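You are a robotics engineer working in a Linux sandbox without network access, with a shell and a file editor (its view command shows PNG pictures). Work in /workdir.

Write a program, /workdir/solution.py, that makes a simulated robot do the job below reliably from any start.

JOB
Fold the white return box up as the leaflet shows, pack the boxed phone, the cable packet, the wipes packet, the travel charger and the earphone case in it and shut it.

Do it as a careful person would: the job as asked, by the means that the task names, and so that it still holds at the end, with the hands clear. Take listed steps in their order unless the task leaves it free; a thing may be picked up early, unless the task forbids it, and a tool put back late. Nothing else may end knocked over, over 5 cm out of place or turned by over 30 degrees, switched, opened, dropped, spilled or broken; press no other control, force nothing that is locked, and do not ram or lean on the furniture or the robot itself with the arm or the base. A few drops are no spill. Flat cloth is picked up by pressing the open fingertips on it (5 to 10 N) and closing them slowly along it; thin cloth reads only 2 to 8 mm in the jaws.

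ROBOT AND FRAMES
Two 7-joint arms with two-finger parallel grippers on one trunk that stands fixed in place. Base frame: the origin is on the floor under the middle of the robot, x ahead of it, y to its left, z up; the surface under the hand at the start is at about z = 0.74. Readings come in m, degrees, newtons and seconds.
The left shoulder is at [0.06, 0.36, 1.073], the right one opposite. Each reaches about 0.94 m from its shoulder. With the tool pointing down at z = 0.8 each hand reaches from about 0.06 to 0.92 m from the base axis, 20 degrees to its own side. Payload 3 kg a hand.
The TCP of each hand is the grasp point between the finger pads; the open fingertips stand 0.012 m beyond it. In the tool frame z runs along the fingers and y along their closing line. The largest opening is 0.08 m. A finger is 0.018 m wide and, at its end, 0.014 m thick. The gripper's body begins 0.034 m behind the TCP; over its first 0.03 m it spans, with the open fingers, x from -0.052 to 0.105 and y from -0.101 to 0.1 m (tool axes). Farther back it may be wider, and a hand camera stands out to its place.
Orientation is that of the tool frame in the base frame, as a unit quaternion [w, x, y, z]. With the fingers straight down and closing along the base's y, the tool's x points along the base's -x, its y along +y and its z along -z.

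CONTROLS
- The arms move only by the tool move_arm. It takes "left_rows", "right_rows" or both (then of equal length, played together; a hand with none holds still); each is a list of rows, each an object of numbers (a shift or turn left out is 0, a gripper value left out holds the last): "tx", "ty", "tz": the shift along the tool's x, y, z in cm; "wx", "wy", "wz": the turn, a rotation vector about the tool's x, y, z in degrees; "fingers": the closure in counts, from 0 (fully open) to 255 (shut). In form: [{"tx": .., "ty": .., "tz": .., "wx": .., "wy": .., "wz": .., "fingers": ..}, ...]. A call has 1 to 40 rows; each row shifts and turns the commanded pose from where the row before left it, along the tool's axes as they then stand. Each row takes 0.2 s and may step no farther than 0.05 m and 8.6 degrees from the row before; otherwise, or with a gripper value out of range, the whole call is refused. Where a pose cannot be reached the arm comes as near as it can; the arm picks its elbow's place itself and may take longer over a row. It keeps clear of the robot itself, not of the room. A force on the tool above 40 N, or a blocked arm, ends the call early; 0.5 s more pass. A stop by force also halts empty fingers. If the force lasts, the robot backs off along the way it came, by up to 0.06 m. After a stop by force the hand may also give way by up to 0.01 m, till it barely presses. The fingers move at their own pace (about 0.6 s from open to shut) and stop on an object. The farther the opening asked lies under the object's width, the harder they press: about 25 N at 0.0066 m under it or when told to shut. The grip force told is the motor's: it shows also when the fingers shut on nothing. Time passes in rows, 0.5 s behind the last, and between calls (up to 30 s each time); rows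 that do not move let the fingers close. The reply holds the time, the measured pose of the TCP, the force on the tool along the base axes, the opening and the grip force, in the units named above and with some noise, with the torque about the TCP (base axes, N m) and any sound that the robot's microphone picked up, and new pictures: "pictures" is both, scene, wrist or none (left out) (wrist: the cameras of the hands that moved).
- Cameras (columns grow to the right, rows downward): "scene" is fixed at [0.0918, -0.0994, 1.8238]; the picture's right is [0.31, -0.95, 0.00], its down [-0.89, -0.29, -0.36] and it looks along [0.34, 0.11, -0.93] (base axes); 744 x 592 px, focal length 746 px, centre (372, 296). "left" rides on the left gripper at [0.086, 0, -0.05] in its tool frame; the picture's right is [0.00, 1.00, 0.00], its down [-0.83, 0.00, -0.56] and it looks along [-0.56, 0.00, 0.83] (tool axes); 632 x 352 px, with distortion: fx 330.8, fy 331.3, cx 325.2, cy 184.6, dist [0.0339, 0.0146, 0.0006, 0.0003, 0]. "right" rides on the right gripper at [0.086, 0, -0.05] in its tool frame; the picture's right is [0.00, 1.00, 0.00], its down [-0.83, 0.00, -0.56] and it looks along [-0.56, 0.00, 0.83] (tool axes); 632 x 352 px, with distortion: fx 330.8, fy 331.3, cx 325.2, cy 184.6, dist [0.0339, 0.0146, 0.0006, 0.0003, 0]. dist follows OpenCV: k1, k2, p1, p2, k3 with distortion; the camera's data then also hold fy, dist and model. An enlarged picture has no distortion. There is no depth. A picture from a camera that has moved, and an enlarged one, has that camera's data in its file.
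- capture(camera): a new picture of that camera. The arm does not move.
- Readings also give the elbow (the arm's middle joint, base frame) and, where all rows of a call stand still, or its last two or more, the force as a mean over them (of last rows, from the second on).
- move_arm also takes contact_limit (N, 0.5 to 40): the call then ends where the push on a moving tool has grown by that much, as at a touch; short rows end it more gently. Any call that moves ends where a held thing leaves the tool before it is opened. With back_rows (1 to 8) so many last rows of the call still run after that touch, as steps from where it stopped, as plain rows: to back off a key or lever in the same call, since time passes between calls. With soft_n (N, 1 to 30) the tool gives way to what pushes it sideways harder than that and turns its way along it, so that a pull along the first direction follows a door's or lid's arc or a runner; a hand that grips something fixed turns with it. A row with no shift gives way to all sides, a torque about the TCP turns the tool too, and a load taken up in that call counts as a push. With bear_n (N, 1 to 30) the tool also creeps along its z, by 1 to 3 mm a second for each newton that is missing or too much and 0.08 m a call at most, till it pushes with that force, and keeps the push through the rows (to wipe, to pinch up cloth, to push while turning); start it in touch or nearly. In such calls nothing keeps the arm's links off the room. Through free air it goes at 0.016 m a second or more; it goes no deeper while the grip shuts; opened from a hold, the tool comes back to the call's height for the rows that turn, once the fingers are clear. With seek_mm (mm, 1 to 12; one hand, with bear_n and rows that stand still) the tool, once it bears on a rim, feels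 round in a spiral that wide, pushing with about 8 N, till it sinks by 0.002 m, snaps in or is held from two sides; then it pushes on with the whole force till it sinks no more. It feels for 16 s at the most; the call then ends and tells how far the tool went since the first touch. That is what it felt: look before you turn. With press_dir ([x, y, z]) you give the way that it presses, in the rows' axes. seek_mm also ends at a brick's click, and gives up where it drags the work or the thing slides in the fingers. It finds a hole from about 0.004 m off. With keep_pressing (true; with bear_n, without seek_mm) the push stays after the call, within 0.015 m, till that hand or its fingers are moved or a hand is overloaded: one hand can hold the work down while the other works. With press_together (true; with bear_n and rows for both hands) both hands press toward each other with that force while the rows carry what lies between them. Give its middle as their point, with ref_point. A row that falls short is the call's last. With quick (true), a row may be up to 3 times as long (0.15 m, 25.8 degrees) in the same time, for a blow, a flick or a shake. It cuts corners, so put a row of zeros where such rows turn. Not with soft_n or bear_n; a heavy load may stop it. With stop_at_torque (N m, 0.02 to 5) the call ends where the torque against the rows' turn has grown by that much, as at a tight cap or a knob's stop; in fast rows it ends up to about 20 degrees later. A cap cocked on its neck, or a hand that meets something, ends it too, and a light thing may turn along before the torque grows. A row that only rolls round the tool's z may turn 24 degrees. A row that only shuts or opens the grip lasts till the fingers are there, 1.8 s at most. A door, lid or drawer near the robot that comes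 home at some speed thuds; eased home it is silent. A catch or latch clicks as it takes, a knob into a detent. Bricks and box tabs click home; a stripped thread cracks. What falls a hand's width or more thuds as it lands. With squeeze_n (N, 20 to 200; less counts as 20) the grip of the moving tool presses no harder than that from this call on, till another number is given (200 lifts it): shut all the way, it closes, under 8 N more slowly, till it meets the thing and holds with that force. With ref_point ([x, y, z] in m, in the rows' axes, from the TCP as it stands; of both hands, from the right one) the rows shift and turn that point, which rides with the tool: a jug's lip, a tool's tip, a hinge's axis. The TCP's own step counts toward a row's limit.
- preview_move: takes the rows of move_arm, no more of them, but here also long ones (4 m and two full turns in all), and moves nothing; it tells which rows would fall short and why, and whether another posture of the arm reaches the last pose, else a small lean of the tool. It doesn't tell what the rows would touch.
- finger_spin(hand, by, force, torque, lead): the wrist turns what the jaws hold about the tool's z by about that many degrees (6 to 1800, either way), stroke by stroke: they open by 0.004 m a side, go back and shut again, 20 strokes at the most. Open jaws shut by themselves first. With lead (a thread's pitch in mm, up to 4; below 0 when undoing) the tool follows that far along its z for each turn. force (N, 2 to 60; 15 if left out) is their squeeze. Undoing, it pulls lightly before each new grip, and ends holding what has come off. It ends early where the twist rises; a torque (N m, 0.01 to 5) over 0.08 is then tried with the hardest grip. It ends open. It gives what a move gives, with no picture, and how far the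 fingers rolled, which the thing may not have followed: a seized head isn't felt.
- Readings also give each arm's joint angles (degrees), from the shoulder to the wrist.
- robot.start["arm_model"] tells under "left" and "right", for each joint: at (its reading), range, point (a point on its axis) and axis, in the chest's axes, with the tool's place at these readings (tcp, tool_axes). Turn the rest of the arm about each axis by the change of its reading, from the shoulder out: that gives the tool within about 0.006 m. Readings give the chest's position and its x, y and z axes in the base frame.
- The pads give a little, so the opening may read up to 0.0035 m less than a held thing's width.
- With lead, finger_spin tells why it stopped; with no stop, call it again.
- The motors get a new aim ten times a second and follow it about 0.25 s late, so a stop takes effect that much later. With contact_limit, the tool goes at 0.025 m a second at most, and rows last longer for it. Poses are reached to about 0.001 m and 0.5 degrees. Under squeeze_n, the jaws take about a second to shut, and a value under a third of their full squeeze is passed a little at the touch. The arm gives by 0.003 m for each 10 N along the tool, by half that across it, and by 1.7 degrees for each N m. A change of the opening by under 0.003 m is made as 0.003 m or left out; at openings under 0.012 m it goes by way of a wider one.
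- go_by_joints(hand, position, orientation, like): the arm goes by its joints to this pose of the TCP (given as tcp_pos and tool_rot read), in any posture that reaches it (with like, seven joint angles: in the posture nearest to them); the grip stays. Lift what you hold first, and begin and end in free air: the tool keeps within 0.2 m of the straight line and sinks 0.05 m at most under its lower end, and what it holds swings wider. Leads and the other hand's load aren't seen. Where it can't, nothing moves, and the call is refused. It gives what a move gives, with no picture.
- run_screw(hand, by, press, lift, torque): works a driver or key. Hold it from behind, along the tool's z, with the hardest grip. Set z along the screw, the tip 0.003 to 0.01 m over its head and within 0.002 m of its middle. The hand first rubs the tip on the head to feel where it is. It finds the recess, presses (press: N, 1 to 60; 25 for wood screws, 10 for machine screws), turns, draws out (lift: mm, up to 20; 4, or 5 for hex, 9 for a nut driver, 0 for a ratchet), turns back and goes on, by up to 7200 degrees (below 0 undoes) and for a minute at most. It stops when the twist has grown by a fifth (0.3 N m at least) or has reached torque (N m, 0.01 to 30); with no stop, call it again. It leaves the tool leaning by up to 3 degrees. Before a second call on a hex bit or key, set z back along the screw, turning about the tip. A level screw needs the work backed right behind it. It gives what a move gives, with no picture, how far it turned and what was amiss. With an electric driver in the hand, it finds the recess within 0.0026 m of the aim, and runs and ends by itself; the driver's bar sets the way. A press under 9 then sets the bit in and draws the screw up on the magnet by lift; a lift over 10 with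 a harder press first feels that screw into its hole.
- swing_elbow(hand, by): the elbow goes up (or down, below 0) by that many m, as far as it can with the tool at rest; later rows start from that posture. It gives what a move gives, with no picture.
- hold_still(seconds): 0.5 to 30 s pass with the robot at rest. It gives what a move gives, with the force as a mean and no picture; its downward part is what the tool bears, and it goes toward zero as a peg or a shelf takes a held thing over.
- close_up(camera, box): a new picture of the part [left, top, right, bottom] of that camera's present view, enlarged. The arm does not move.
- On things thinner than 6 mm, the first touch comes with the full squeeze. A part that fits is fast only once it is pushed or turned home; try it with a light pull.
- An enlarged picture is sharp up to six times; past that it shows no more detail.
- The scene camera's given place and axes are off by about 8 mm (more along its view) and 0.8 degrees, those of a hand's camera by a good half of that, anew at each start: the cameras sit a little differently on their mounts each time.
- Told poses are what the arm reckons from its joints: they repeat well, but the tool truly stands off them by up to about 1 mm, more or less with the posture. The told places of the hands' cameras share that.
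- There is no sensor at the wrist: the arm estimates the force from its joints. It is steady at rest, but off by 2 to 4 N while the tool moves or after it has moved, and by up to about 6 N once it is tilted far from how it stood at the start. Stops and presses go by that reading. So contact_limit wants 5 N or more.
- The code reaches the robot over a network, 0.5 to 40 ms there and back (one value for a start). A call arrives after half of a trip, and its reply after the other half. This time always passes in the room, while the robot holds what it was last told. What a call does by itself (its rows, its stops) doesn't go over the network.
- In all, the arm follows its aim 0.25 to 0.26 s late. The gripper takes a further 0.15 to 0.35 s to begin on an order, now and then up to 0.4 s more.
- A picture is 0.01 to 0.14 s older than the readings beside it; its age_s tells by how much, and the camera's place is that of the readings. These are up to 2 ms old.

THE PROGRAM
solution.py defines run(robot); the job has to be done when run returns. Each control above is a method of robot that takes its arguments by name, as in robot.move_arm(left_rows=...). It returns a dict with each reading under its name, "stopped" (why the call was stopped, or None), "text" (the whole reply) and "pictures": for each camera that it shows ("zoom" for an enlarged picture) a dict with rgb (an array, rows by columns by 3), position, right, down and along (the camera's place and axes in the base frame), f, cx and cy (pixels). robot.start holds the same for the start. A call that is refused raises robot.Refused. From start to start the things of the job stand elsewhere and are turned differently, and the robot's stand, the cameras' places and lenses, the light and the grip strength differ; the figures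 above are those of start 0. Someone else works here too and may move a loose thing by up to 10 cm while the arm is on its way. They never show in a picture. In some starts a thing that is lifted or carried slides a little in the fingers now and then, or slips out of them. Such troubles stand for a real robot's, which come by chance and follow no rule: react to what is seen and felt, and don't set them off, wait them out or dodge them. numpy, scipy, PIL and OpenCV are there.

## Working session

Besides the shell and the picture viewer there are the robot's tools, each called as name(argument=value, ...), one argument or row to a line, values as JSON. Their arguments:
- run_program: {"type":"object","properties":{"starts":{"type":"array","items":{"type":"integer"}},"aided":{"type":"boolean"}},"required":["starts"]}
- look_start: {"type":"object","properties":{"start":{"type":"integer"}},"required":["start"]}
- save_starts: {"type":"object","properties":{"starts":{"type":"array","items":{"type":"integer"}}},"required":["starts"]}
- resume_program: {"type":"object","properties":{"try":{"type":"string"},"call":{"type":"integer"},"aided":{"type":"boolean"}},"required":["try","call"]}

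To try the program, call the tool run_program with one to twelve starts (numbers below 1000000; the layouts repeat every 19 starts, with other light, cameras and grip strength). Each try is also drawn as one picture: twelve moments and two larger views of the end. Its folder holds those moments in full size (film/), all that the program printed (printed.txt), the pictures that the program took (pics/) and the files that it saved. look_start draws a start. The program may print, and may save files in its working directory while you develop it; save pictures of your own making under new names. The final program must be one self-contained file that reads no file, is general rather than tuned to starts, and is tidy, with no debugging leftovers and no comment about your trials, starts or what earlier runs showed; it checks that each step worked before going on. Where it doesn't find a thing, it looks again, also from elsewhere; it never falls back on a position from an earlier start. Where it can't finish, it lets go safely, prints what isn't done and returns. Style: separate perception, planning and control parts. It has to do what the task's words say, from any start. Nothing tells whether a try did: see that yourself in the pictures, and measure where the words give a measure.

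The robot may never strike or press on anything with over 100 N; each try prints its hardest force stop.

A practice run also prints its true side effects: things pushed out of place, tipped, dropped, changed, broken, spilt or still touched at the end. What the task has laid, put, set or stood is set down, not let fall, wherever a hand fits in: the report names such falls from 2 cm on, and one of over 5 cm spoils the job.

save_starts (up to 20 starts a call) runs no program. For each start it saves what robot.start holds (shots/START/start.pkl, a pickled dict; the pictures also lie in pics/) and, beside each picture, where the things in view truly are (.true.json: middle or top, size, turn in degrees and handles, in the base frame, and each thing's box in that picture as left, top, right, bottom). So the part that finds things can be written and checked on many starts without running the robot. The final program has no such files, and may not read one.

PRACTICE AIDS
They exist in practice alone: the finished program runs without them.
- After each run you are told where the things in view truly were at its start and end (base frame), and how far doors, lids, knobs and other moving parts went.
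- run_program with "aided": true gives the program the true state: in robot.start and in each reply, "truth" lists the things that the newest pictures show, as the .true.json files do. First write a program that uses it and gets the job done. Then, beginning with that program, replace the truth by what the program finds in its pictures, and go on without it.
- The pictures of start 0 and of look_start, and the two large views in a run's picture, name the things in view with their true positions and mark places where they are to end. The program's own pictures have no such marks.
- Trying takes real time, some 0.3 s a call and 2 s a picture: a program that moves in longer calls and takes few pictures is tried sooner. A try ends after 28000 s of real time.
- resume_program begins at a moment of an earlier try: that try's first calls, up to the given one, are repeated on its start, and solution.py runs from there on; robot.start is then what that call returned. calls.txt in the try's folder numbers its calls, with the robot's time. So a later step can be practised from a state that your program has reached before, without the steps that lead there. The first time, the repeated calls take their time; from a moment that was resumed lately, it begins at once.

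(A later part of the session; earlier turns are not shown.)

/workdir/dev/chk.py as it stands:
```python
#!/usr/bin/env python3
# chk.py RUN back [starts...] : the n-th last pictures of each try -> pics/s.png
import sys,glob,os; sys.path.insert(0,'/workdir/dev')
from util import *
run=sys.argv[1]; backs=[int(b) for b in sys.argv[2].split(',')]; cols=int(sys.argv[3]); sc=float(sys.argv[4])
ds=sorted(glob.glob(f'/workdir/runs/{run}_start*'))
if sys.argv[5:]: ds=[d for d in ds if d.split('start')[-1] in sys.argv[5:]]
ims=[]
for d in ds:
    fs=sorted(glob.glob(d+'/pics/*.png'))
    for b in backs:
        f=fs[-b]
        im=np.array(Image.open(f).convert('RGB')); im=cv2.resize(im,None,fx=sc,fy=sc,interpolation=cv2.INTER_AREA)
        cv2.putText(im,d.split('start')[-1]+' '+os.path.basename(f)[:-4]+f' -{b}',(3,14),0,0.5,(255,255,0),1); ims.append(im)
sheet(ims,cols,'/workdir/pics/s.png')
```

run_program(
  starts=[247,250,251,252,253,256,257,258,259,261,262,264],
)

```text
start 247: the program ran to its end; ended at 985 s after 605 calls; force stops 0; side effects: none; picture: runs/082_start247/film.png
truly, at the start (base frame, m): white return box middle [0.462, 0.033, 0.741], turned 163.0 degrees; boxed phone middle [0.413, 0.399, 0.748], turned 134.0 degrees; white return box inside top [0.461, 0.031, 0.743], turned 163.0 degrees; cable packet middle [0.342, 0.261, 0.75], turned 105.0 degrees; wipes packet middle [0.598, -0.187, 0.749], turned 23.0 degrees; travel charger middle [0.551, -0.36, 0.751], turned -103.0 degrees; leaflet middle [0.757, 0.051, 0.873], turned -90.0 degrees; white return box left front ear middle [0.615, 0.099, 0.741], turned to -0.0 degrees (shut 90.0, open 0.0); white return box inner wall middle [0.51, 0.193, 0.741], turned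 to -0.0 degrees (shut 90.0, open 0.0); white return box wall top middle [0.501, 0.165, 0.741], turned to -0.0 degrees (shut 90.0, open 0.0); white return box front wall middle [0.493, 0.137, 0.741], turned to -0.0 degrees (shut 90.0, open 0.0); white return box left side middle [0.585, -0.004, 0.741], turned to 0.0 degrees (shut 90.0, open 0.0); white return box left lid wing middle [0.513, -0.206, 0.741], turned to 0.0 degrees (shut 90.0, open 0.0); white return box left back ear middle [0.554, -0.107, 0.741], turned to 0.0 degrees (shut 90.0, open 0.0); white return box lid flap middle [0.373, -0.264, 0.741], turned to 0.0 degrees (shut 90.0, open 0.0); white return box right front ear middle [0.37, 0.172, 0.741], turned to -0.0 degrees (shut 90.0, open 0.0)
truly, at the end (base frame, m): white return box middle [0.464, 0.037, 0.741], turned 179.0 degrees; white return box inside top [0.464, 0.035, 0.743], turned 179.0 degrees; white return box wall top middle [0.465, 0.115, 0.795], turned to 85.8 degrees (shut 90.0, open 0.0); white return box front wall middle [0.465, 0.119, 0.768], turned to 89.5 degrees (shut 90.0, open 0.0); white return box inner wall middle [0.465, 0.112, 0.769], turned to 93.4 degrees (shut 90.0, open 0.0)
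truly, parts that move: white return box left front ear turns from 90 (shut) to 0 (open) degrees: -0 at the start, -28.2 to 154 on the way, 89.6 at the end; white return box inner wall turns from 90 (shut) to 0 (open) degrees: -0 at the start, -0 to 124.2 on the way, 93.4 at the end; white return box wall top turns from 90 (shut) to 0 (open) degrees: -0 at the start, -0 to 86.2 on the way, 85.8 at the end; white return box front wall turns from 90 (shut) to 0 (open) degrees: -0 at the start, -0 to 91 on the way, 89.5 at the end; white return box left side turns from 90 (shut) to 0 (open) degrees: 0 at the start, 0 to 148.4 on the way, 90.1 at the end; white return box left lid wing turns from 90 (shut) to 0 (open) degrees: 0 at the start, 0 to 154.1 on the way, 90.6 at the end; white return box left back ear turns from 90 (shut) to 0 (open) degrees: 0 at the start, -28.6 to 153 on the way, 90 at the end; white return box lid flap turns from 90 (shut) to 0 (open) degrees: 0 at the start, 0 to 104.2 on the way, 87.2 at the end
The box is folded, packed and shut.

start 250: the program ran to its end; ended at 1003 s after 644 calls; force stops 1, the hardest at 40 N; side effects: none; picture: runs/082_start250/film.png
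truly, at the start (base frame, m): white return box middle [0.659, 0.028, 0.741], turned -175.0 degrees; boxed phone middle [0.47, 0.34, 0.748], turned 66.0 degrees; white return box inside top [0.659, 0.027, 0.743], turned -175.0 degrees; cable packet middle [0.443, 0.12, 0.75], turned 137.0 degrees; wipes packet middle [0.667, -0.501, 0.749], turned 50.0 degrees; travel charger middle [0.496, -0.298, 0.751], turned -125.0 degrees; earphone case middle [0.484, -0.466, 0.751], turned -98.0 degrees; white return box right lid wing middle [0.559, -0.195, 0.741], turned to 0.0 degrees (shut 90.0, open 0.0); white return box front wall middle [0.65, 0.136, 0.741], turned to -0.0 degrees (shut 90.0, open 0.0); white return box wall top middle [0.647, 0.166, 0.741], turned to -0.0 degrees (shut 90.0, open 0.0); white return box inner wall middle [0.645, 0.195, 0.741], turned to -0.0 degrees (shut 90.0, open 0.0); white return box lid flap middle [0.684, -0.28, 0.741], turned to 0.0 degrees (shut 90.0, open 0.0); white return box left front ear middle [0.777, 0.146, 0.741], turned to -0.0 degrees (shut 90.0, open 0.0); white return box left side middle [0.786, 0.039, 0.741], turned to 0.0 degrees (shut 90.0, open 0.0); white return box lid middle [0.676, -0.182, 0.741], turned to 0.0 degrees (shut 90.0, open 0.0); white return box right back ear middle [0.54, -0.089, 0.741], turned to 0.0 degrees (shut 90.0, open 0.0)
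truly, at the end (base frame, m): white return box wall top middle [0.581, 0.118, 0.795], turned to 85.1 degrees (shut 90.0, open 0.0)
truly, parts that move: white return box right lid wing turns from 90 (shut) to 0 (open) degrees: 0 at the start, 0 to 154.3 on the way, 90.8 at the end; white return box front wall turns from 90 (shut) to 0 (open) degrees: -0 at the start, -0 to 90.8 on the way, 89.5 at the end; white return box wall top turns from 90 (shut) to 0 (open) degrees: -0 at the start, -0 to 85.8 on the way, 85.1 at the end; white return box inner wall turns from 90 (shut) to 0 (open) degrees: -0 at the start, -0 to 121.1 on the way, 94.1 at the end; white return box lid flap turns from 90 (shut) to 0 (open) degrees: 0 at the start, 0 to 103.9 on the way, 87.2 at the end; white return box left front ear turns from 90 (shut) to 0 (open) degrees: -0 at the start, -27.4 to 154.3 on the way, 89.6 at the end; white return box left side turns from 90 (shut) to 0 (open) degrees: 0 at the start, 0 to 147.8 on the way, 89.5 at the end; white return box lid turns from 90 (shut) to 0 (open) degrees: 0 at the start, -0.1 to 92.9 on the way, 92.9 at the end
Trouble making room: the fingers did not close on the travel charger.
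Trouble folding the side: the left hand stopped: stopped in row 13 (right hand): the force on the tool passed its limit at 40 N (the readings are from after the stop); the commanded pose is now the measured one.
The box is folded, packed and shut.

start 251: the program ran to its end; ended at 981 s after 630 calls; force stops 0; side effects: none; picture: runs/082_start251/film.png
truly, at the start (base frame, m): white return box middle [0.526, -0.009, 0.741], turned -171.0 degrees; boxed phone middle [0.472, 0.268, 0.748], turned -12.0 degrees; white return box inside top [0.527, -0.011, 0.743], turned -171.0 degrees; cable packet middle [0.668, 0.226, 0.75], turned 157.0 degrees; wipes packet middle [0.788, -0.262, 0.749], turned 125.0 degrees; travel charger middle [0.615, -0.471, 0.751], turned 108.0 degrees; earphone case middle [0.416, -0.361, 0.751], turned 107.0 degrees; white return box right lid wing middle [0.442, -0.239, 0.741], turned to 0.0 degrees (shut 90.0, open 0.0); white return box lid middle [0.558, -0.218, 0.741], turned to 0.0 degrees (shut 90.0, open 0.0); leaflet middle [0.845, 0.043, 0.873], turned -96.0 degrees; white return box lid flap middle [0.572, -0.316, 0.741], turned to 0.0 degrees (shut 90.0, open 0.0); white return box left front ear middle [0.637, 0.116, 0.741], turned to -0.0 degrees (shut 90.0, open 0.0); white return box right back ear middle [0.416, -0.135, 0.741], turned to 0.0 degrees (shut 90.0, open 0.0); white return box back wall middle [0.542, -0.116, 0.741], turned to -0.0 degrees (shut 90.0, open 0.0); white return box left side middle [0.653, 0.01, 0.741], turned to 0.0 degrees (shut 90.0, open 0.0); white return box left lid wing middle [0.674, -0.204, 0.741], turned to 0.0 degrees (shut 90.0, open 0.0)
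truly, at the end (base frame, m): white return box wall top middle [0.505, 0.114, 0.795], turned to 87.6 degrees (shut 90.0, open 0.0); white return box front wall middle [0.505, 0.117, 0.768], turned to 89.5 degrees (shut 90.0, open 0.0); white return box inner wall middle [0.505, 0.11, 0.769], turned to 91.7 degrees (shut 90.0, open 0.0); white return box lid flap middle [0.505, 0.106, 0.767], turned to 87.5 degrees (shut 90.0, open 0.0)
truly, parts that move: white return box right lid wing turns from 90 (shut) to 0 (open) degrees: 0 at the start, 0 to 155.5 on the way, 91.5 at the end; white return box lid turns from 90 (shut) to 0 (open) degrees: 0 at the start, -0.1 to 92.6 on the way, 92.6 at the end; white return box lid flap turns from 90 (shut) to 0 (open) degrees: 0 at the start, 0 to 103.8 on the way, 87.5 at the end; white return box left front ear turns from 90 (shut) to 0 (open) degrees: -0 at the start, -29.4 to 154.6 on the way, 89.6 at the end; white return box right back ear turns from 90 (shut) to 0 (open) degrees: 0 at the start, -44.4 to 154 on the way, 89.6 at the end; white return box back wall turns from 90 (shut) to 0 (open) degrees: -0 at the start, -0.9 to 90.5 on the way, 89.3 at the end; white return box left side turns from 90 (shut) to 0 (open) degrees: 0 at the start, 0 to 148.8 on the way, 89.5 at the end; white return box left lid wing turns from 90 (shut) to 0 (open) degrees: 0 at the start, 0 to 152 on the way, 89.3 at the end
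The box is folded, packed and shut.

start 252: the program ran to its end; ended at 913 s after 574 calls; force stops 0; side effects: none; picture: runs/082_start252/film.png
truly, at the start (base frame, m): white return box middle [0.607, -0.047, 0.741], turned 20.0 degrees; boxed phone middle [0.537, 0.422, 0.748], turned 122.0 degrees; white return box inside top [0.606, -0.045, 0.743], turned 20.0 degrees; cable packet middle [0.886, 0.354, 0.75], turned -106.0 degrees; wipes packet middle [0.795, -0.247, 0.749], turned 48.0 degrees; travel charger middle [0.667, -0.439, 0.751], turned -106.0 degrees; earphone case middle [0.67, -0.363, 0.751], turned -140.0 degrees; white return box lid middle [0.534, 0.152, 0.741], turned to -0.0 degrees (shut 90.0, open 0.0); white return box right lid wing middle [0.643, 0.195, 0.741], turned to 0.0 degrees (shut 90.0, open 0.0); white return box back wall middle [0.57, 0.055, 0.741], turned to -0.0 degrees (shut 90.0, open 0.0); white return box inner wall middle [0.664, -0.204, 0.741], turned to -0.0 degrees (shut 90.0, open 0.0); white return box right back ear middle [0.69, 0.098, 0.741], turned to 0.0 degrees (shut 90.0, open 0.0); white return box left front ear middle [0.523, -0.192, 0.741], turned to -0.0 degrees (shut 90.0, open 0.0); white return box lid flap middle [0.501, 0.244, 0.741], turned to 0.0 degrees (shut 90.0, open 0.0); white return box wall top middle [0.654, -0.177, 0.741], turned to -0.0 degrees (shut 90.0, open 0.0); white return box left lid wing middle [0.423, 0.114, 0.741], turned to 0.0 degrees (shut 90.0, open 0.0)
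truly, at the end (base frame, m): white return box middle [0.614, -0.04, 0.741], turned 0.0 degrees; boxed phone middle [0.592, 0.004, 0.751], turned 180.0 degrees; white return box inside top [0.614, -0.038, 0.743], turned 0.0 degrees; cable packet middle [0.664, -0.065, 0.753], turned 180.0 degrees; wipes packet middle [0.595, -0.076, 0.752], turned 89.0 degrees; travel charger middle [0.687, -0.019, 0.754], turned -90.0 degrees; earphone case middle [0.547, -0.055, 0.754], turned -90.0 degrees; white return box wall top middle [0.614, -0.118, 0.795], turned to 84.9 degrees (shut 90.0, open 0.0)
truly, parts that move: white return box lid turns from 90 (shut) to 0 (open) degrees: -0 at the start, -0.1 to 92.7 on the way, 92.7 at the end; white return box right lid wing turns from 90 (shut) to 0 (open) degrees: 0 at the start, 0 to 154.3 on the way, 90.6 at the end; white return box back wall turns from 90 (shut) to 0 (open) degrees: -0 at the start, -1.2 to 90.5 on the way, 89.7 at the end; white return box inner wall turns from 90 (shut) to 0 (open) degrees: -0 at the start, -0 to 124.1 on the way, 94.3 at the end; white return box right back ear turns from 90 (shut) to 0 (open) degrees: 0 at the start, -28.3 to 155.2 on the way, 89.6 at the end; white return box left front ear turns from 90 (shut) to 0 (open) degrees: -0 at the start, -40.7 to 154.6 on the way, 89.6 at the end; white return box lid flap turns from 90 (shut) to 0 (open) degrees: 0 at the start, 0 to 105 on the way, 87.4 at the end; white return box wall top turns from 90 (shut) to 0 (open) degrees: -0 at the start, -0 to 86 on the way, 84.9 at the end
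The box is folded, packed and shut.

start 253: the program ran to its end; ended at 883 s after 575 calls; force stops 1, the hardest at 40 N; side effects: none; picture: runs/082_start253/film.png
truly, at the start (base frame, m): white return box middle [0.575, -0.014, 0.741], turned -168.0 degrees; boxed phone middle [0.653, 0.319, 0.748], turned -126.0 degrees; white return box inside top [0.575, -0.016, 0.743], turned -168.0 degrees; cable packet middle [0.48, 0.412, 0.75], turned -96.0 degrees; wipes packet middle [0.649, -0.449, 0.749], turned 53.0 degrees; travel charger middle [0.478, -0.405, 0.751], turned -48.0 degrees; earphone case middle [0.782, -0.454, 0.751], turned 167.0 degrees; white return box wall top middle [0.546, 0.121, 0.741], turned to -0.0 degrees (shut 90.0, open 0.0); white return box front wall middle [0.552, 0.092, 0.741], turned to -0.0 degrees (shut 90.0, open 0.0); white return box inner wall middle [0.539, 0.15, 0.741], turned to -0.0 degrees (shut 90.0, open 0.0); white return box lid flap middle [0.641, -0.317, 0.741], turned to 0.0 degrees (shut 90.0, open 0.0); white return box right lid wing middle [0.506, -0.249, 0.741], turned to 0.0 degrees (shut 90.0, open 0.0); white return box right front ear middle [0.427, 0.064, 0.741], turned to -0.0 degrees (shut 90.0, open 0.0); white return box lid middle [0.62, -0.22, 0.741], turned to 0.0 degrees (shut 90.0, open 0.0); white return box left front ear middle [0.677, 0.118, 0.741], turned to -0.0 degrees (shut 90.0, open 0.0); white return box right side middle [0.45, -0.041, 0.741], turned to 0.0 degrees (shut 90.0, open 0.0)
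truly, at the end (base frame, m): white return box wall top middle [0.581, 0.117, 0.795], turned to 85.6 degrees (shut 90.0, open 0.0)
truly, parts that move: white return box wall top turns from 90 (shut) to 0 (open) degrees: -0 at the start, -0.1 to 86.4 on the way, 85.6 at the end; white return box front wall turns from 90 (shut) to 0 (open) degrees: -0 at the start, -0.1 to 90.6 on the way, 89.5 at the end; white return box inner wall turns from 90 (shut) to 0 (open) degrees: -0 at the start, -0 to 124.9 on the way, 93.6 at the end; white return box lid flap turns from 90 (shut) to 0 (open) degrees: 0 at the start, 0 to 103.6 on the way, 85.2 at the end; white return box right lid wing turns from 90 (shut) to 0 (open) degrees: 0 at the start, 0 to 156.1 on the way, 91.7 at the end; white return box right front ear turns from 90 (shut) to 0 (open) degrees: -0 at the start, -18 to 154 on the way, 89.6 at the end; white return box lid turns from 90 (shut) to 0 (open) degrees: 0 at the start, -0.1 to 94.6 on the way, 94.6 at the end; white return box left front ear turns from 90 (shut) to 0 (open) degrees: -0 at the start, -28.1 to 154 on the way, 89.6 at the end
Trouble folding the side: the left hand stopped: stopped in row 14 (right hand): the force on the tool passed its limit at 40 N (the readings are from after the stop); the commanded pose is now the measured one.
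The box is folded, packed and shut.

start 256: the program ran to its end; ended at 925 s after 582 calls; force stops 0; side effects: none; picture: runs/082_start256/film.png
truly, at the start (base frame, m): white return box middle [0.499, -0.012, 0.741], turned -157.0 degrees; boxed phone middle [0.463, 0.325, 0.748], turned 149.0 degrees; white return box inside top [0.5, -0.013, 0.743], turned -157.0 degrees; cable packet middle [0.72, 0.129, 0.75], turned 174.0 degrees; wipes packet middle [0.488, -0.516, 0.749], turned 110.0 degrees; earphone case middle [0.656, -0.532, 0.751], turned 131.0 degrees; white return box right lid wing middle [0.474, -0.255, 0.741], turned to 0.0 degrees (shut 90.0, open 0.0); white return box front wall middle [0.457, 0.088, 0.741], turned to -0.0 degrees (shut 90.0, open 0.0); white return box wall top middle [0.446, 0.116, 0.741], turned to -0.0 degrees (shut 90.0, open 0.0); white return box lid flap middle [0.62, -0.297, 0.741], turned to 0.0 degrees (shut 90.0, open 0.0); white return box inner wall middle [0.434, 0.143, 0.741], turned to -0.0 degrees (shut 90.0, open 0.0); white return box lid middle [0.581, -0.206, 0.741], turned to 0.0 degrees (shut 90.0, open 0.0); white return box left front ear middle [0.576, 0.137, 0.741], turned to -0.0 degrees (shut 90.0, open 0.0); white return box right back ear middle [0.423, -0.16, 0.741], turned to 0.0 degrees (shut 90.0, open 0.0); white return box left side middle [0.617, 0.038, 0.741], turned to 0.0 degrees (shut 90.0, open 0.0); white return box right front ear middle [0.34, 0.038, 0.741], turned to -0.0 degrees (shut 90.0, open 0.0)
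truly, at the end (base frame, m): white return box wall top middle [0.515, 0.113, 0.795], turned to 85.8 degrees (shut 90.0, open 0.0); white return box front wall middle [0.515, 0.117, 0.768], turned to 89.5 degrees (shut 90.0, open 0.0); white return box inner wall middle [0.515, 0.11, 0.769], turned to 93.4 degrees (shut 90.0, open 0.0)
truly, parts that move: white return box right lid wing turns from 90 (shut) to 0 (open) degrees: 0 at the start, 0 to 156.2 on the way, 91.8 at the end; white return box front wall turns from 90 (shut) to 0 (open) degrees: -0 at the start, -0 to 91 on the way, 89.5 at the end; white return box wall top turns from 90 (shut) to 0 (open) degrees: -0 at the start, -0.4 to 86.7 on the way, 85.8 at the end; white return box lid flap turns from 90 (shut) to 0 (open) degrees: 0 at the start, -0.1 to 104.9 on the way, 88 at the end; white return box inner wall turns from 90 (shut) to 0 (open) degrees: -0 at the start, -0 to 124.3 on the way, 93.4 at the end; white return box lid turns from 90 (shut) to 0 (open) degrees: 0 at the start, -0.2 to 92.1 on the way, 92.1 at the end; white return box left front ear turns from 90 (shut) to 0 (open) degrees: -0 at the start, -29.3 to 155.7 on the way, 89.6 at the end; white return box right back ear turns from 90 (shut) to 0 (open) degrees: 0 at the start, -45.8 to 154.4 on the way, 89.6 at the end
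The box is folded, packed and shut.

start 257: the program ran to its end; ended at 943 s after 588 calls; force stops 1, the hardest at 40 N; side effects: none; picture: runs/082_start257/film.png
truly, at the start (base frame, m): white return box middle [0.554, 0.002, 0.741], turned 167.0 degrees; boxed phone middle [0.465, 0.348, 0.748], turned -63.0 degrees; white return box inside top [0.553, 0.0, 0.743], turned 167.0 degrees; cable packet middle [0.722, 0.278, 0.75], turned -42.0 degrees; wipes packet middle [0.713, -0.371, 0.749], turned -65.0 degrees; travel charger middle [0.76, -0.106, 0.751], turned 34.0 degrees; earphone case middle [0.553, -0.421, 0.751], turned 22.0 degrees; white return box left lid wing middle [0.619, -0.234, 0.741], turned to 0.0 degrees (shut 90.0, open 0.0); white return box left back ear middle [0.654, -0.132, 0.741], turned to 0.0 degrees (shut 90.0, open 0.0); white return box inner wall middle [0.592, 0.165, 0.741], turned to -0.0 degrees (shut 90.0, open 0.0); white return box wall top middle [0.586, 0.136, 0.741], turned to -0.0 degrees (shut 90.0, open 0.0); white return box lid middle [0.505, -0.204, 0.741], turned to -0.0 degrees (shut 90.0, open 0.0); white return box front wall middle [0.579, 0.107, 0.741], turned to -0.0 degrees (shut 90.0, open 0.0); white return box lid flap middle [0.482, -0.3, 0.741], turned to 0.0 degrees (shut 90.0, open 0.0); white return box back wall middle [0.529, -0.103, 0.741], turned to -0.0 degrees (shut 90.0, open 0.0); white return box left front ear middle [0.703, 0.077, 0.741], turned to -0.0 degrees (shut 90.0, open 0.0)
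truly, at the end (base frame, m): white return box wall top middle [0.58, 0.119, 0.795], turned to 86.3 degrees (shut 90.0, open 0.0)
truly, parts that move: white return box left lid wing turns from 90 (shut) to 0 (open) degrees: 0 at the start, 0 to 153.7 on the way, 90.4 at the end; white return box left back ear turns from 90 (shut) to 0 (open) degrees: 0 at the start, -27.8 to 154.1 on the way, 90.2 at the end; white return box inner wall turns from 90 (shut) to 0 (open) degrees: -0 at the start, -0 to 121.3 on the way, 92.9 at the end; white return box wall top turns from 90 (shut) to 0 (open) degrees: -0 at the start, -0 to 86.6 on the way, 86.3 at the end; white return box lid turns from 90 (shut) to 0 (open) degrees: -0 at the start, -0.1 to 93.8 on the way, 93.8 at the end; white return box front wall turns from 90 (shut) to 0 (open) degrees: -0 at the start, -0 to 90.6 on the way, 89.5 at the end; white return box lid flap turns from 90 (shut) to 0 (open) degrees: 0 at the start, 0 to 105.1 on the way, 86.1 at the end; white return box back wall turns from 90 (shut) to 0 (open) degrees: -0 at the start, -1.2 to 90.5 on the way, 88.6 at the end
Trouble folding the side: the left hand stopped: stopped in row 7 (right hand): the force on the tool passed its limit at 40 N (the readings are from after the stop); the commanded pose is now the measured one.
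The box is folded, packed and shut.

start 258: the program ran to its end; ended at 918 s after 585 calls; force stops 0; side effects: none; picture: runs/082_start258/film.png
truly, at the start (base frame, m): white return box middle [0.616, -0.077, 0.741], turned -176.0 degrees; boxed phone middle [0.53, 0.256, 0.748], turned 130.0 degrees; white return box inside top [0.616, -0.079, 0.743], turned -176.0 degrees; cable packet middle [0.654, 0.289, 0.75], turned -129.0 degrees; wipes packet middle [0.818, -0.408, 0.749], turned 137.0 degrees; travel charger middle [0.734, -0.466, 0.751], turned 2.0 degrees; earphone case middle [0.632, -0.5, 0.751], turned -98.0 degrees; white return box inner wall middle [0.603, 0.09, 0.741], turned to -0.0 degrees (shut 90.0, open 0.0); white return box wall top middle [0.605, 0.061, 0.741], turned to -0.0 degrees (shut 90.0, open 0.0); white return box front wall middle [0.607, 0.031, 0.741], turned to -0.0 degrees (shut 90.0, open 0.0); white return box right front ear middle [0.48, 0.02, 0.741], turned to -0.0 degrees (shut 90.0, open 0.0); white return box lid flap middle [0.639, -0.386, 0.741], turned to 0.0 degrees (shut 90.0, open 0.0); white return box left front ear middle [0.735, 0.04, 0.741], turned to -0.0 degrees (shut 90.0, open 0.0); white return box right lid wing middle [0.515, -0.3, 0.741], turned to 0.0 degrees (shut 90.0, open 0.0); white return box lid middle [0.632, -0.288, 0.741], turned to 0.0 degrees (shut 90.0, open 0.0); white return box right side middle [0.488, -0.087, 0.741], turned to 0.0 degrees (shut 90.0, open 0.0)
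truly, at the end (base frame, m): white return box wall top middle [0.611, 0.118, 0.795], turned to 85.9 degrees (shut 90.0, open 0.0)
truly, parts that move: white return box inner wall turns from 90 (shut) to 0 (open) degrees: -0 at the start, -0 to 124.8 on the way, 93.3 at the end; white return box wall top turns from 90 (shut) to 0 (open) degrees: -0 at the start, -0 to 86.5 on the way, 85.9 at the end; white return box front wall turns from 90 (shut) to 0 (open) degrees: -0 at the start, -0.1 to 91 on the way, 89.5 at the end; white return box right front ear turns from 90 (shut) to 0 (open) degrees: -0 at the start, -40.9 to 154 on the way, 89.6 at the end; white return box lid flap turns from 90 (shut) to 0 (open) degrees: 0 at the start, 0 to 101.8 on the way, 87.9 at the end; white return box left front ear turns from 90 (shut) to 0 (open) degrees: -0 at the start, -27.3 to 154.5 on the way, 89.6 at the end; white return box right lid wing turns from 90 (shut) to 0 (open) degrees: 0 at the start, 0 to 155.1 on the way, 91.3 at the end; white return box lid turns from 90 (shut) to 0 (open) degrees: 0 at the start, -0.1 to 92.2 on the way, 92.2 at the end
Trouble packing the cable packet: the fingers did not close on the cable packet.
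The box is folded, packed and shut.

start 259: the program ran to its end; ended at 1069 s after 690 calls; force stops 1, the hardest at 40 N; side effects: none; picture: runs/082_start259/film.png
truly, at the start (base frame, m): white return box middle [0.515, -0.162, 0.741], turned 159.0 degrees; boxed phone middle [0.388, 0.224, 0.748], turned -41.0 degrees; white return box inside top [0.514, -0.163, 0.743], turned 159.0 degrees; cable packet middle [0.629, 0.165, 0.75], turned -21.0 degrees; wipes packet middle [0.397, -0.552, 0.749], turned -153.0 degrees; travel charger middle [0.718, -0.523, 0.751], turned -114.0 degrees; earphone case middle [0.663, -0.368, 0.751], turned -171.0 degrees; white return box right lid wing middle [0.328, -0.321, 0.741], turned to 0.0 degrees (shut 90.0, open 0.0); white return box lid middle [0.439, -0.359, 0.741], turned to 0.0 degrees (shut 90.0, open 0.0); white return box lid flap middle [0.404, -0.451, 0.741], turned to 0.0 degrees (shut 90.0, open 0.0); white return box right front ear middle [0.433, -0.016, 0.741], turned to -0.0 degrees (shut 90.0, open 0.0); white return box right back ear middle [0.357, -0.217, 0.741], turned to 0.0 degrees (shut 90.0, open 0.0); white return box back wall middle [0.476, -0.263, 0.741], turned to -0.0 degrees (shut 90.0, open 0.0); white return box left lid wing middle [0.548, -0.404, 0.741], turned to 0.0 degrees (shut 90.0, open 0.0); white return box right side middle [0.395, -0.116, 0.741], turned to 0.0 degrees (shut 90.0, open 0.0); white return box inner wall middle [0.574, -0.005, 0.741], turned to -0.0 degrees (shut 90.0, open 0.0)
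truly, at the end (base frame, m): white return box wall top middle [0.527, 0.115, 0.795], turned to 87.1 degrees (shut 90.0, open 0.0); white return box front wall middle [0.527, 0.118, 0.768], turned to 89.5 degrees (shut 90.0, open 0.0); white return box inner wall middle [0.527, 0.111, 0.769], turned to 92.1 degrees (shut 90.0, open 0.0); white return box lid flap middle [0.527, 0.107, 0.767], turned to 86.4 degrees (shut 90.0, open 0.0)
truly, parts that move: white return box right lid wing turns from 90 (shut) to 0 (open) degrees: 0 at the start, 0 to 154.6 on the way, 90.6 at the end; white return box lid turns from 90 (shut) to 0 (open) degrees: 0 at the start, -0.2 to 93.5 on the way, 93.5 at the end; white return box lid flap turns from 90 (shut) to 0 (open) degrees: 0 at the start, 0 to 104.7 on the way, 86.4 at the end; white return box right front ear turns from 90 (shut) to 0 (open) degrees: -0 at the start, -51.2 to 153.5 on the way, 89.6 at the end; white return box right back ear turns from 90 (shut) to 0 (open) degrees: 0 at the start, -51.5 to 153.2 on the way, 89.5 at the end; white return box back wall turns from 90 (shut) to 0 (open) degrees: -0 at the start, -1.3 to 90.5 on the way, 88.6 at the end; white return box left lid wing turns from 90 (shut) to 0 (open) degrees: 0 at the start, 0 to 152.2 on the way, 89.2 at the end; white return box right side turns from 90 (shut) to 0 (open) degrees: 0 at the start, 0 to 154.5 on the way, 89.6 at the end
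Trouble folding the side: the left hand stopped: stopped in row 12 (right hand): the force on the tool passed its limit at 40 N (the readings are from after the stop); the commanded pose is now the measured one.
Trouble packing the boxed phone: the left hand stopped: stopped in row 1 (left hand): the force on the tool changed by as much as was asked; the commanded pose now lies on the row's line, as far along as the tool got.
The box is folded, packed and shut.

start 261: the program ran to its end; ended at 966 s after 639 calls; force stops 3, the hardest at 40 N; side effects: none; picture: runs/082_start261/film.png
truly, at the start (base frame, m): white return box middle [0.55, -0.051, 0.741], turned 170.0 degrees; boxed phone middle [0.409, 0.349, 0.748], turned 2.0 degrees; white return box inside top [0.549, -0.053, 0.743], turned 170.0 degrees; cable packet middle [0.583, 0.285, 0.75], turned -122.0 degrees; wipes packet middle [0.39, -0.412, 0.749], turned -21.0 degrees; travel charger middle [0.553, -0.462, 0.751], turned -19.0 degrees; earphone case middle [0.377, -0.539, 0.751], turned 52.0 degrees; white return box lid flap middle [0.496, -0.356, 0.741], turned to 0.0 degrees (shut 90.0, open 0.0); white return box lid middle [0.513, -0.259, 0.741], turned to 0.0 degrees (shut 90.0, open 0.0); white return box right lid wing middle [0.397, -0.242, 0.741], turned to 0.0 degrees (shut 90.0, open 0.0); white return box left lid wing middle [0.628, -0.283, 0.741], turned to 0.0 degrees (shut 90.0, open 0.0); white return box inner wall middle [0.579, 0.114, 0.741], turned to -0.0 degrees (shut 90.0, open 0.0); white return box wall top middle [0.574, 0.085, 0.741], turned to -0.0 degrees (shut 90.0, open 0.0); white return box back wall middle [0.531, -0.158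, 0.741], turned to -0.0 degrees (shut 90.0, open 0.0); white return box front wall middle [0.569, 0.055, 0.741], turned to -0.0 degrees (shut 90.0, open 0.0); white return box right back ear middle [0.405, -0.135, 0.741], turned to 0.0 degrees (shut 90.0, open 0.0)
truly, at the end (base frame, m): white return box wall top middle [0.496, 0.112, 0.795], turned to 86.1 degrees (shut 90.0, open 0.0); white return box front wall middle [0.496, 0.116, 0.768], turned to 89.5 degrees (shut 90.0, open 0.0); white return box inner wall middle [0.496, 0.108, 0.769], turned to 93.1 degrees (shut 90.0, open 0.0); white return box lid flap middle [0.496, 0.104, 0.767], turned to 86.6 degrees (shut 90.0, open 0.0)
truly, parts that move: white return box lid flap turns from 90 (shut) to 0 (open) degrees: 0 at the start, 0 to 104.1 on the way, 86.6 at the end; white return box lid turns from 90 (shut) to 0 (open) degrees: 0 at the start, -0.2 to 93.4 on the way, 93.4 at the end; white return box right lid wing turns from 90 (shut) to 0 (open) degrees: 0 at the start, 0 to 155.8 on the way, 91.7 at the end; white return box left lid wing turns from 90 (shut) to 0 (open) degrees: 0 at the start, 0 to 154.2 on the way, 90.7 at the end; white return box inner wall turns from 90 (shut) to 0 (open) degrees: -0 at the start, -0 to 124.3 on the way, 93.1 at the end; white return box wall top turns from 90 (shut) to 0 (open) degrees: -0 at the start, -1.6 to 86.8 on the way, 86.1 at the end; white return box back wall turns from 90 (shut) to 0 (open) degrees: -0 at the start, -1.4 to 90.5 on the way, 88.7 at the end; white return box front wall turns from 90 (shut) to 0 (open) degrees: -0 at the start, -0 to 90.6 on the way, 89.5 at the end
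Trouble making room: the left hand stopped: stopped in row 1 (left hand): the force on the tool changed by as much as was asked; the commanded pose now lies on the row's line, as far along as the tool got.
Trouble folding the side: the left hand stopped: stopped in row 10 (right hand): the force on the tool passed its limit at 40 N (the readings are from after the stop); the commanded pose is now the measured one.
Trouble folding the side: the left hand stopped: stopped in row 12 (right hand): the force on the tool passed its limit at 40 N (the readings are from after the stop); the commanded pose is now the measured one.
Trouble folding the side: the left hand stopped: stopped in row 12 (right hand): the force on the tool passed its limit at 40 N (the readings are from after the stop); the commanded pose is now the measured one.
The box is folded, packed and shut.

start 262: the program ran to its end; ended at 1023 s after 656 calls; force stops 2, the hardest at 40 N; side effects: none; picture: runs/082_start262/film.png
truly, at the start (base frame, m): white return box middle [0.502, -0.052, 0.741], turned 148.0 degrees; boxed phone middle [0.416, 0.318, 0.748], turned 82.0 degrees; white return box inside top [0.502, -0.053, 0.743], turned 148.0 degrees; cable packet middle [0.71, 0.284, 0.75], turned 135.0 degrees; wipes packet middle [0.57, -0.401, 0.749], turned -27.0 degrees; travel charger middle [0.729, -0.284, 0.751], turned 16.0 degrees; earphone case middle [0.411, -0.441, 0.751], turned -91.0 degrees; white return box left lid wing middle [0.489, -0.296, 0.741], turned to 0.0 degrees (shut 90.0, open 0.0); white return box lid middle [0.391, -0.231, 0.741], turned to -0.0 degrees (shut 90.0, open 0.0); white return box lid flap middle [0.339, -0.315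, 0.741], turned to 0.0 degrees (shut 90.0, open 0.0); white return box left back ear middle [0.554, -0.21, 0.741], turned to 0.0 degrees (shut 90.0, open 0.0); white return box back wall middle [0.445, -0.144, 0.741], turned to -0.0 degrees (shut 90.0, open 0.0); white return box right lid wing middle [0.289, -0.172, 0.741], turned to 0.0 degrees (shut 90.0, open 0.0); white return box left side middle [0.611, -0.119, 0.741], turned to 0.0 degrees (shut 90.0, open 0.0); white return box right back ear middle [0.337, -0.075, 0.741], turned to 0.0 degrees (shut 90.0, open 0.0); white return box inner wall middle [0.591, 0.091, 0.741], turned to -0.0 degrees (shut 90.0, open 0.0)
truly, at the end (base frame, m): white return box wall top middle [0.511, 0.109, 0.795], turned to 85.7 degrees (shut 90.0, open 0.0); white return box front wall middle [0.511, 0.112, 0.768], turned to 89.5 degrees (shut 90.0, open 0.0); white return box inner wall middle [0.511, 0.105, 0.769], turned to 93.5 degrees (shut 90.0, open 0.0)
truly, parts that move: white return box left lid wing turns from 90 (shut) to 0 (open) degrees: 0 at the start, 0 to 155.5 on the way, 91.4 at the end; white return box lid turns from 90 (shut) to 0 (open) degrees: -0 at the start, -0.1 to 93.5 on the way, 93.5 at the end; white return box lid flap turns from 90 (shut) to 0 (open) degrees: 0 at the start, 0 to 103.5 on the way, 86.4 at the end; white return box left back ear turns from 90 (shut) to 0 (open) degrees: 0 at the start, -28.8 to 153.2 on the way, 89.7 at the end; white return box back wall turns from 90 (shut) to 0 (open) degrees: -0 at the start, -1.1 to 90.5 on the way, 88.6 at the end; white return box right lid wing turns from 90 (shut) to 0 (open) degrees: 0 at the start, 0 to 154.1 on the way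, 90.6 at the end; white return box left side turns from 90 (shut) to 0 (open) degrees: 0 at the start, 0 to 148.5 on the way, 89.5 at the end; white return box right back ear turns from 90 (shut) to 0 (open) degrees: 0 at the start, -40.5 to 154.5 on the way, 89.5 at the end
Trouble folding the side: the left hand stopped: stopped in row 8 (right hand): the force on the tool passed its limit at 40 N (the readings are from after the stop); the commanded pose is now the measured one.
Trouble folding the side: the left hand stopped: stopped in row 2 (right hand): the force on the tool passed its limit at 40 N (the readings are from after the stop); the commanded pose is now the measured one.
The box is folded, packed and shut.

start 264: the program ran to its end; ended at 893 s after 575 calls; force stops 0; side effects: none; picture: runs/082_start264/film.png
truly, at the start (base frame, m): white return box middle [0.542, 0.0, 0.741], turned -176.0 degrees; boxed phone middle [0.682, 0.251, 0.748], turned 8.0 degrees; white return box inside top [0.542, -0.002, 0.743], turned -176.0 degrees; cable packet middle [0.617, 0.43, 0.75], turned 65.0 degrees; wipes packet middle [0.829, -0.428, 0.749], turned 16.0 degrees; travel charger middle [0.55, -0.402, 0.751], turned 107.0 degrees; earphone case middle [0.468, -0.418, 0.751], turned -103.0 degrees; white return box left front ear middle [0.662, 0.116, 0.741], turned to -0.0 degrees (shut 90.0, open 0.0); white return box inner wall middle [0.53, 0.167, 0.741], turned to -0.0 degrees (shut 90.0, open 0.0); white return box wall top middle [0.532, 0.138, 0.741], turned to -0.0 degrees (shut 90.0, open 0.0); white return box front wall middle [0.534, 0.108, 0.741], turned to -0.0 degrees (shut 90.0, open 0.0); white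 return box lid flap middle [0.562, -0.309, 0.741], turned to 0.0 degrees (shut 90.0, open 0.0); white return box left side middle [0.669, 0.009, 0.741], turned to 0.0 degrees (shut 90.0, open 0.0); white return box lid middle [0.556, -0.211, 0.741], turned to 0.0 degrees (shut 90.0, open 0.0); white return box left lid wing middle [0.673, -0.206, 0.741], turned to 0.0 degrees (shut 90.0, open 0.0); white return box right lid wing middle [0.439, -0.222, 0.741], turned to 0.0 degrees (shut 90.0, open 0.0)
truly, at the end (base frame, m): white return box middle [0.556, 0.036, 0.741], turned 179.0 degrees; white return box wall top middle [0.557, 0.115, 0.795], turned to 86.2 degrees (shut 90.0, open 0.0); white return box front wall middle [0.557, 0.118, 0.768], turned to 89.5 degrees (shut 90.0, open 0.0)
truly, parts that move: white return box left front ear turns from 90 (shut) to 0 (open) degrees: -0 at the start, -27.9 to 155.1 on the way, 89.6 at the end; white return box inner wall turns from 90 (shut) to 0 (open) degrees: -0 at the start, -0 to 120.9 on the way, 93 at the end; white return box wall top turns from 90 (shut) to 0 (open) degrees: -0 at the start, -0 to 86.5 on the way, 86.2 at the end; white return box front wall turns from 90 (shut) to 0 (open) degrees: -0 at the start, -0 to 90.8 on the way, 89.5 at the end; white return box lid flap turns from 90 (shut) to 0 (open) degrees: 0 at the start, 0 to 104.4 on the way, 85.4 at the end; white return box left side turns from 90 (shut) to 0 (open) degrees: 0 at the start, 0 to 148.4 on the way, 89.9 at the end; white return box lid turns from 90 (shut) to 0 (open) degrees: 0 at the start, -0.1 to 94.4 on the way, 94.4 at the end; white return box left lid wing turns from 90 (shut) to 0 (open) degrees: 0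 at the start, 0 to 154.6 on the way, 90.4 at the end
The box is folded, packed and shut.
```

```bash
cd /workdir; python3 dev/chk.py 082 5,1 4 0.55; cmp solution.py runs/082_start247/solution.py && echo same
```

```text
same
```

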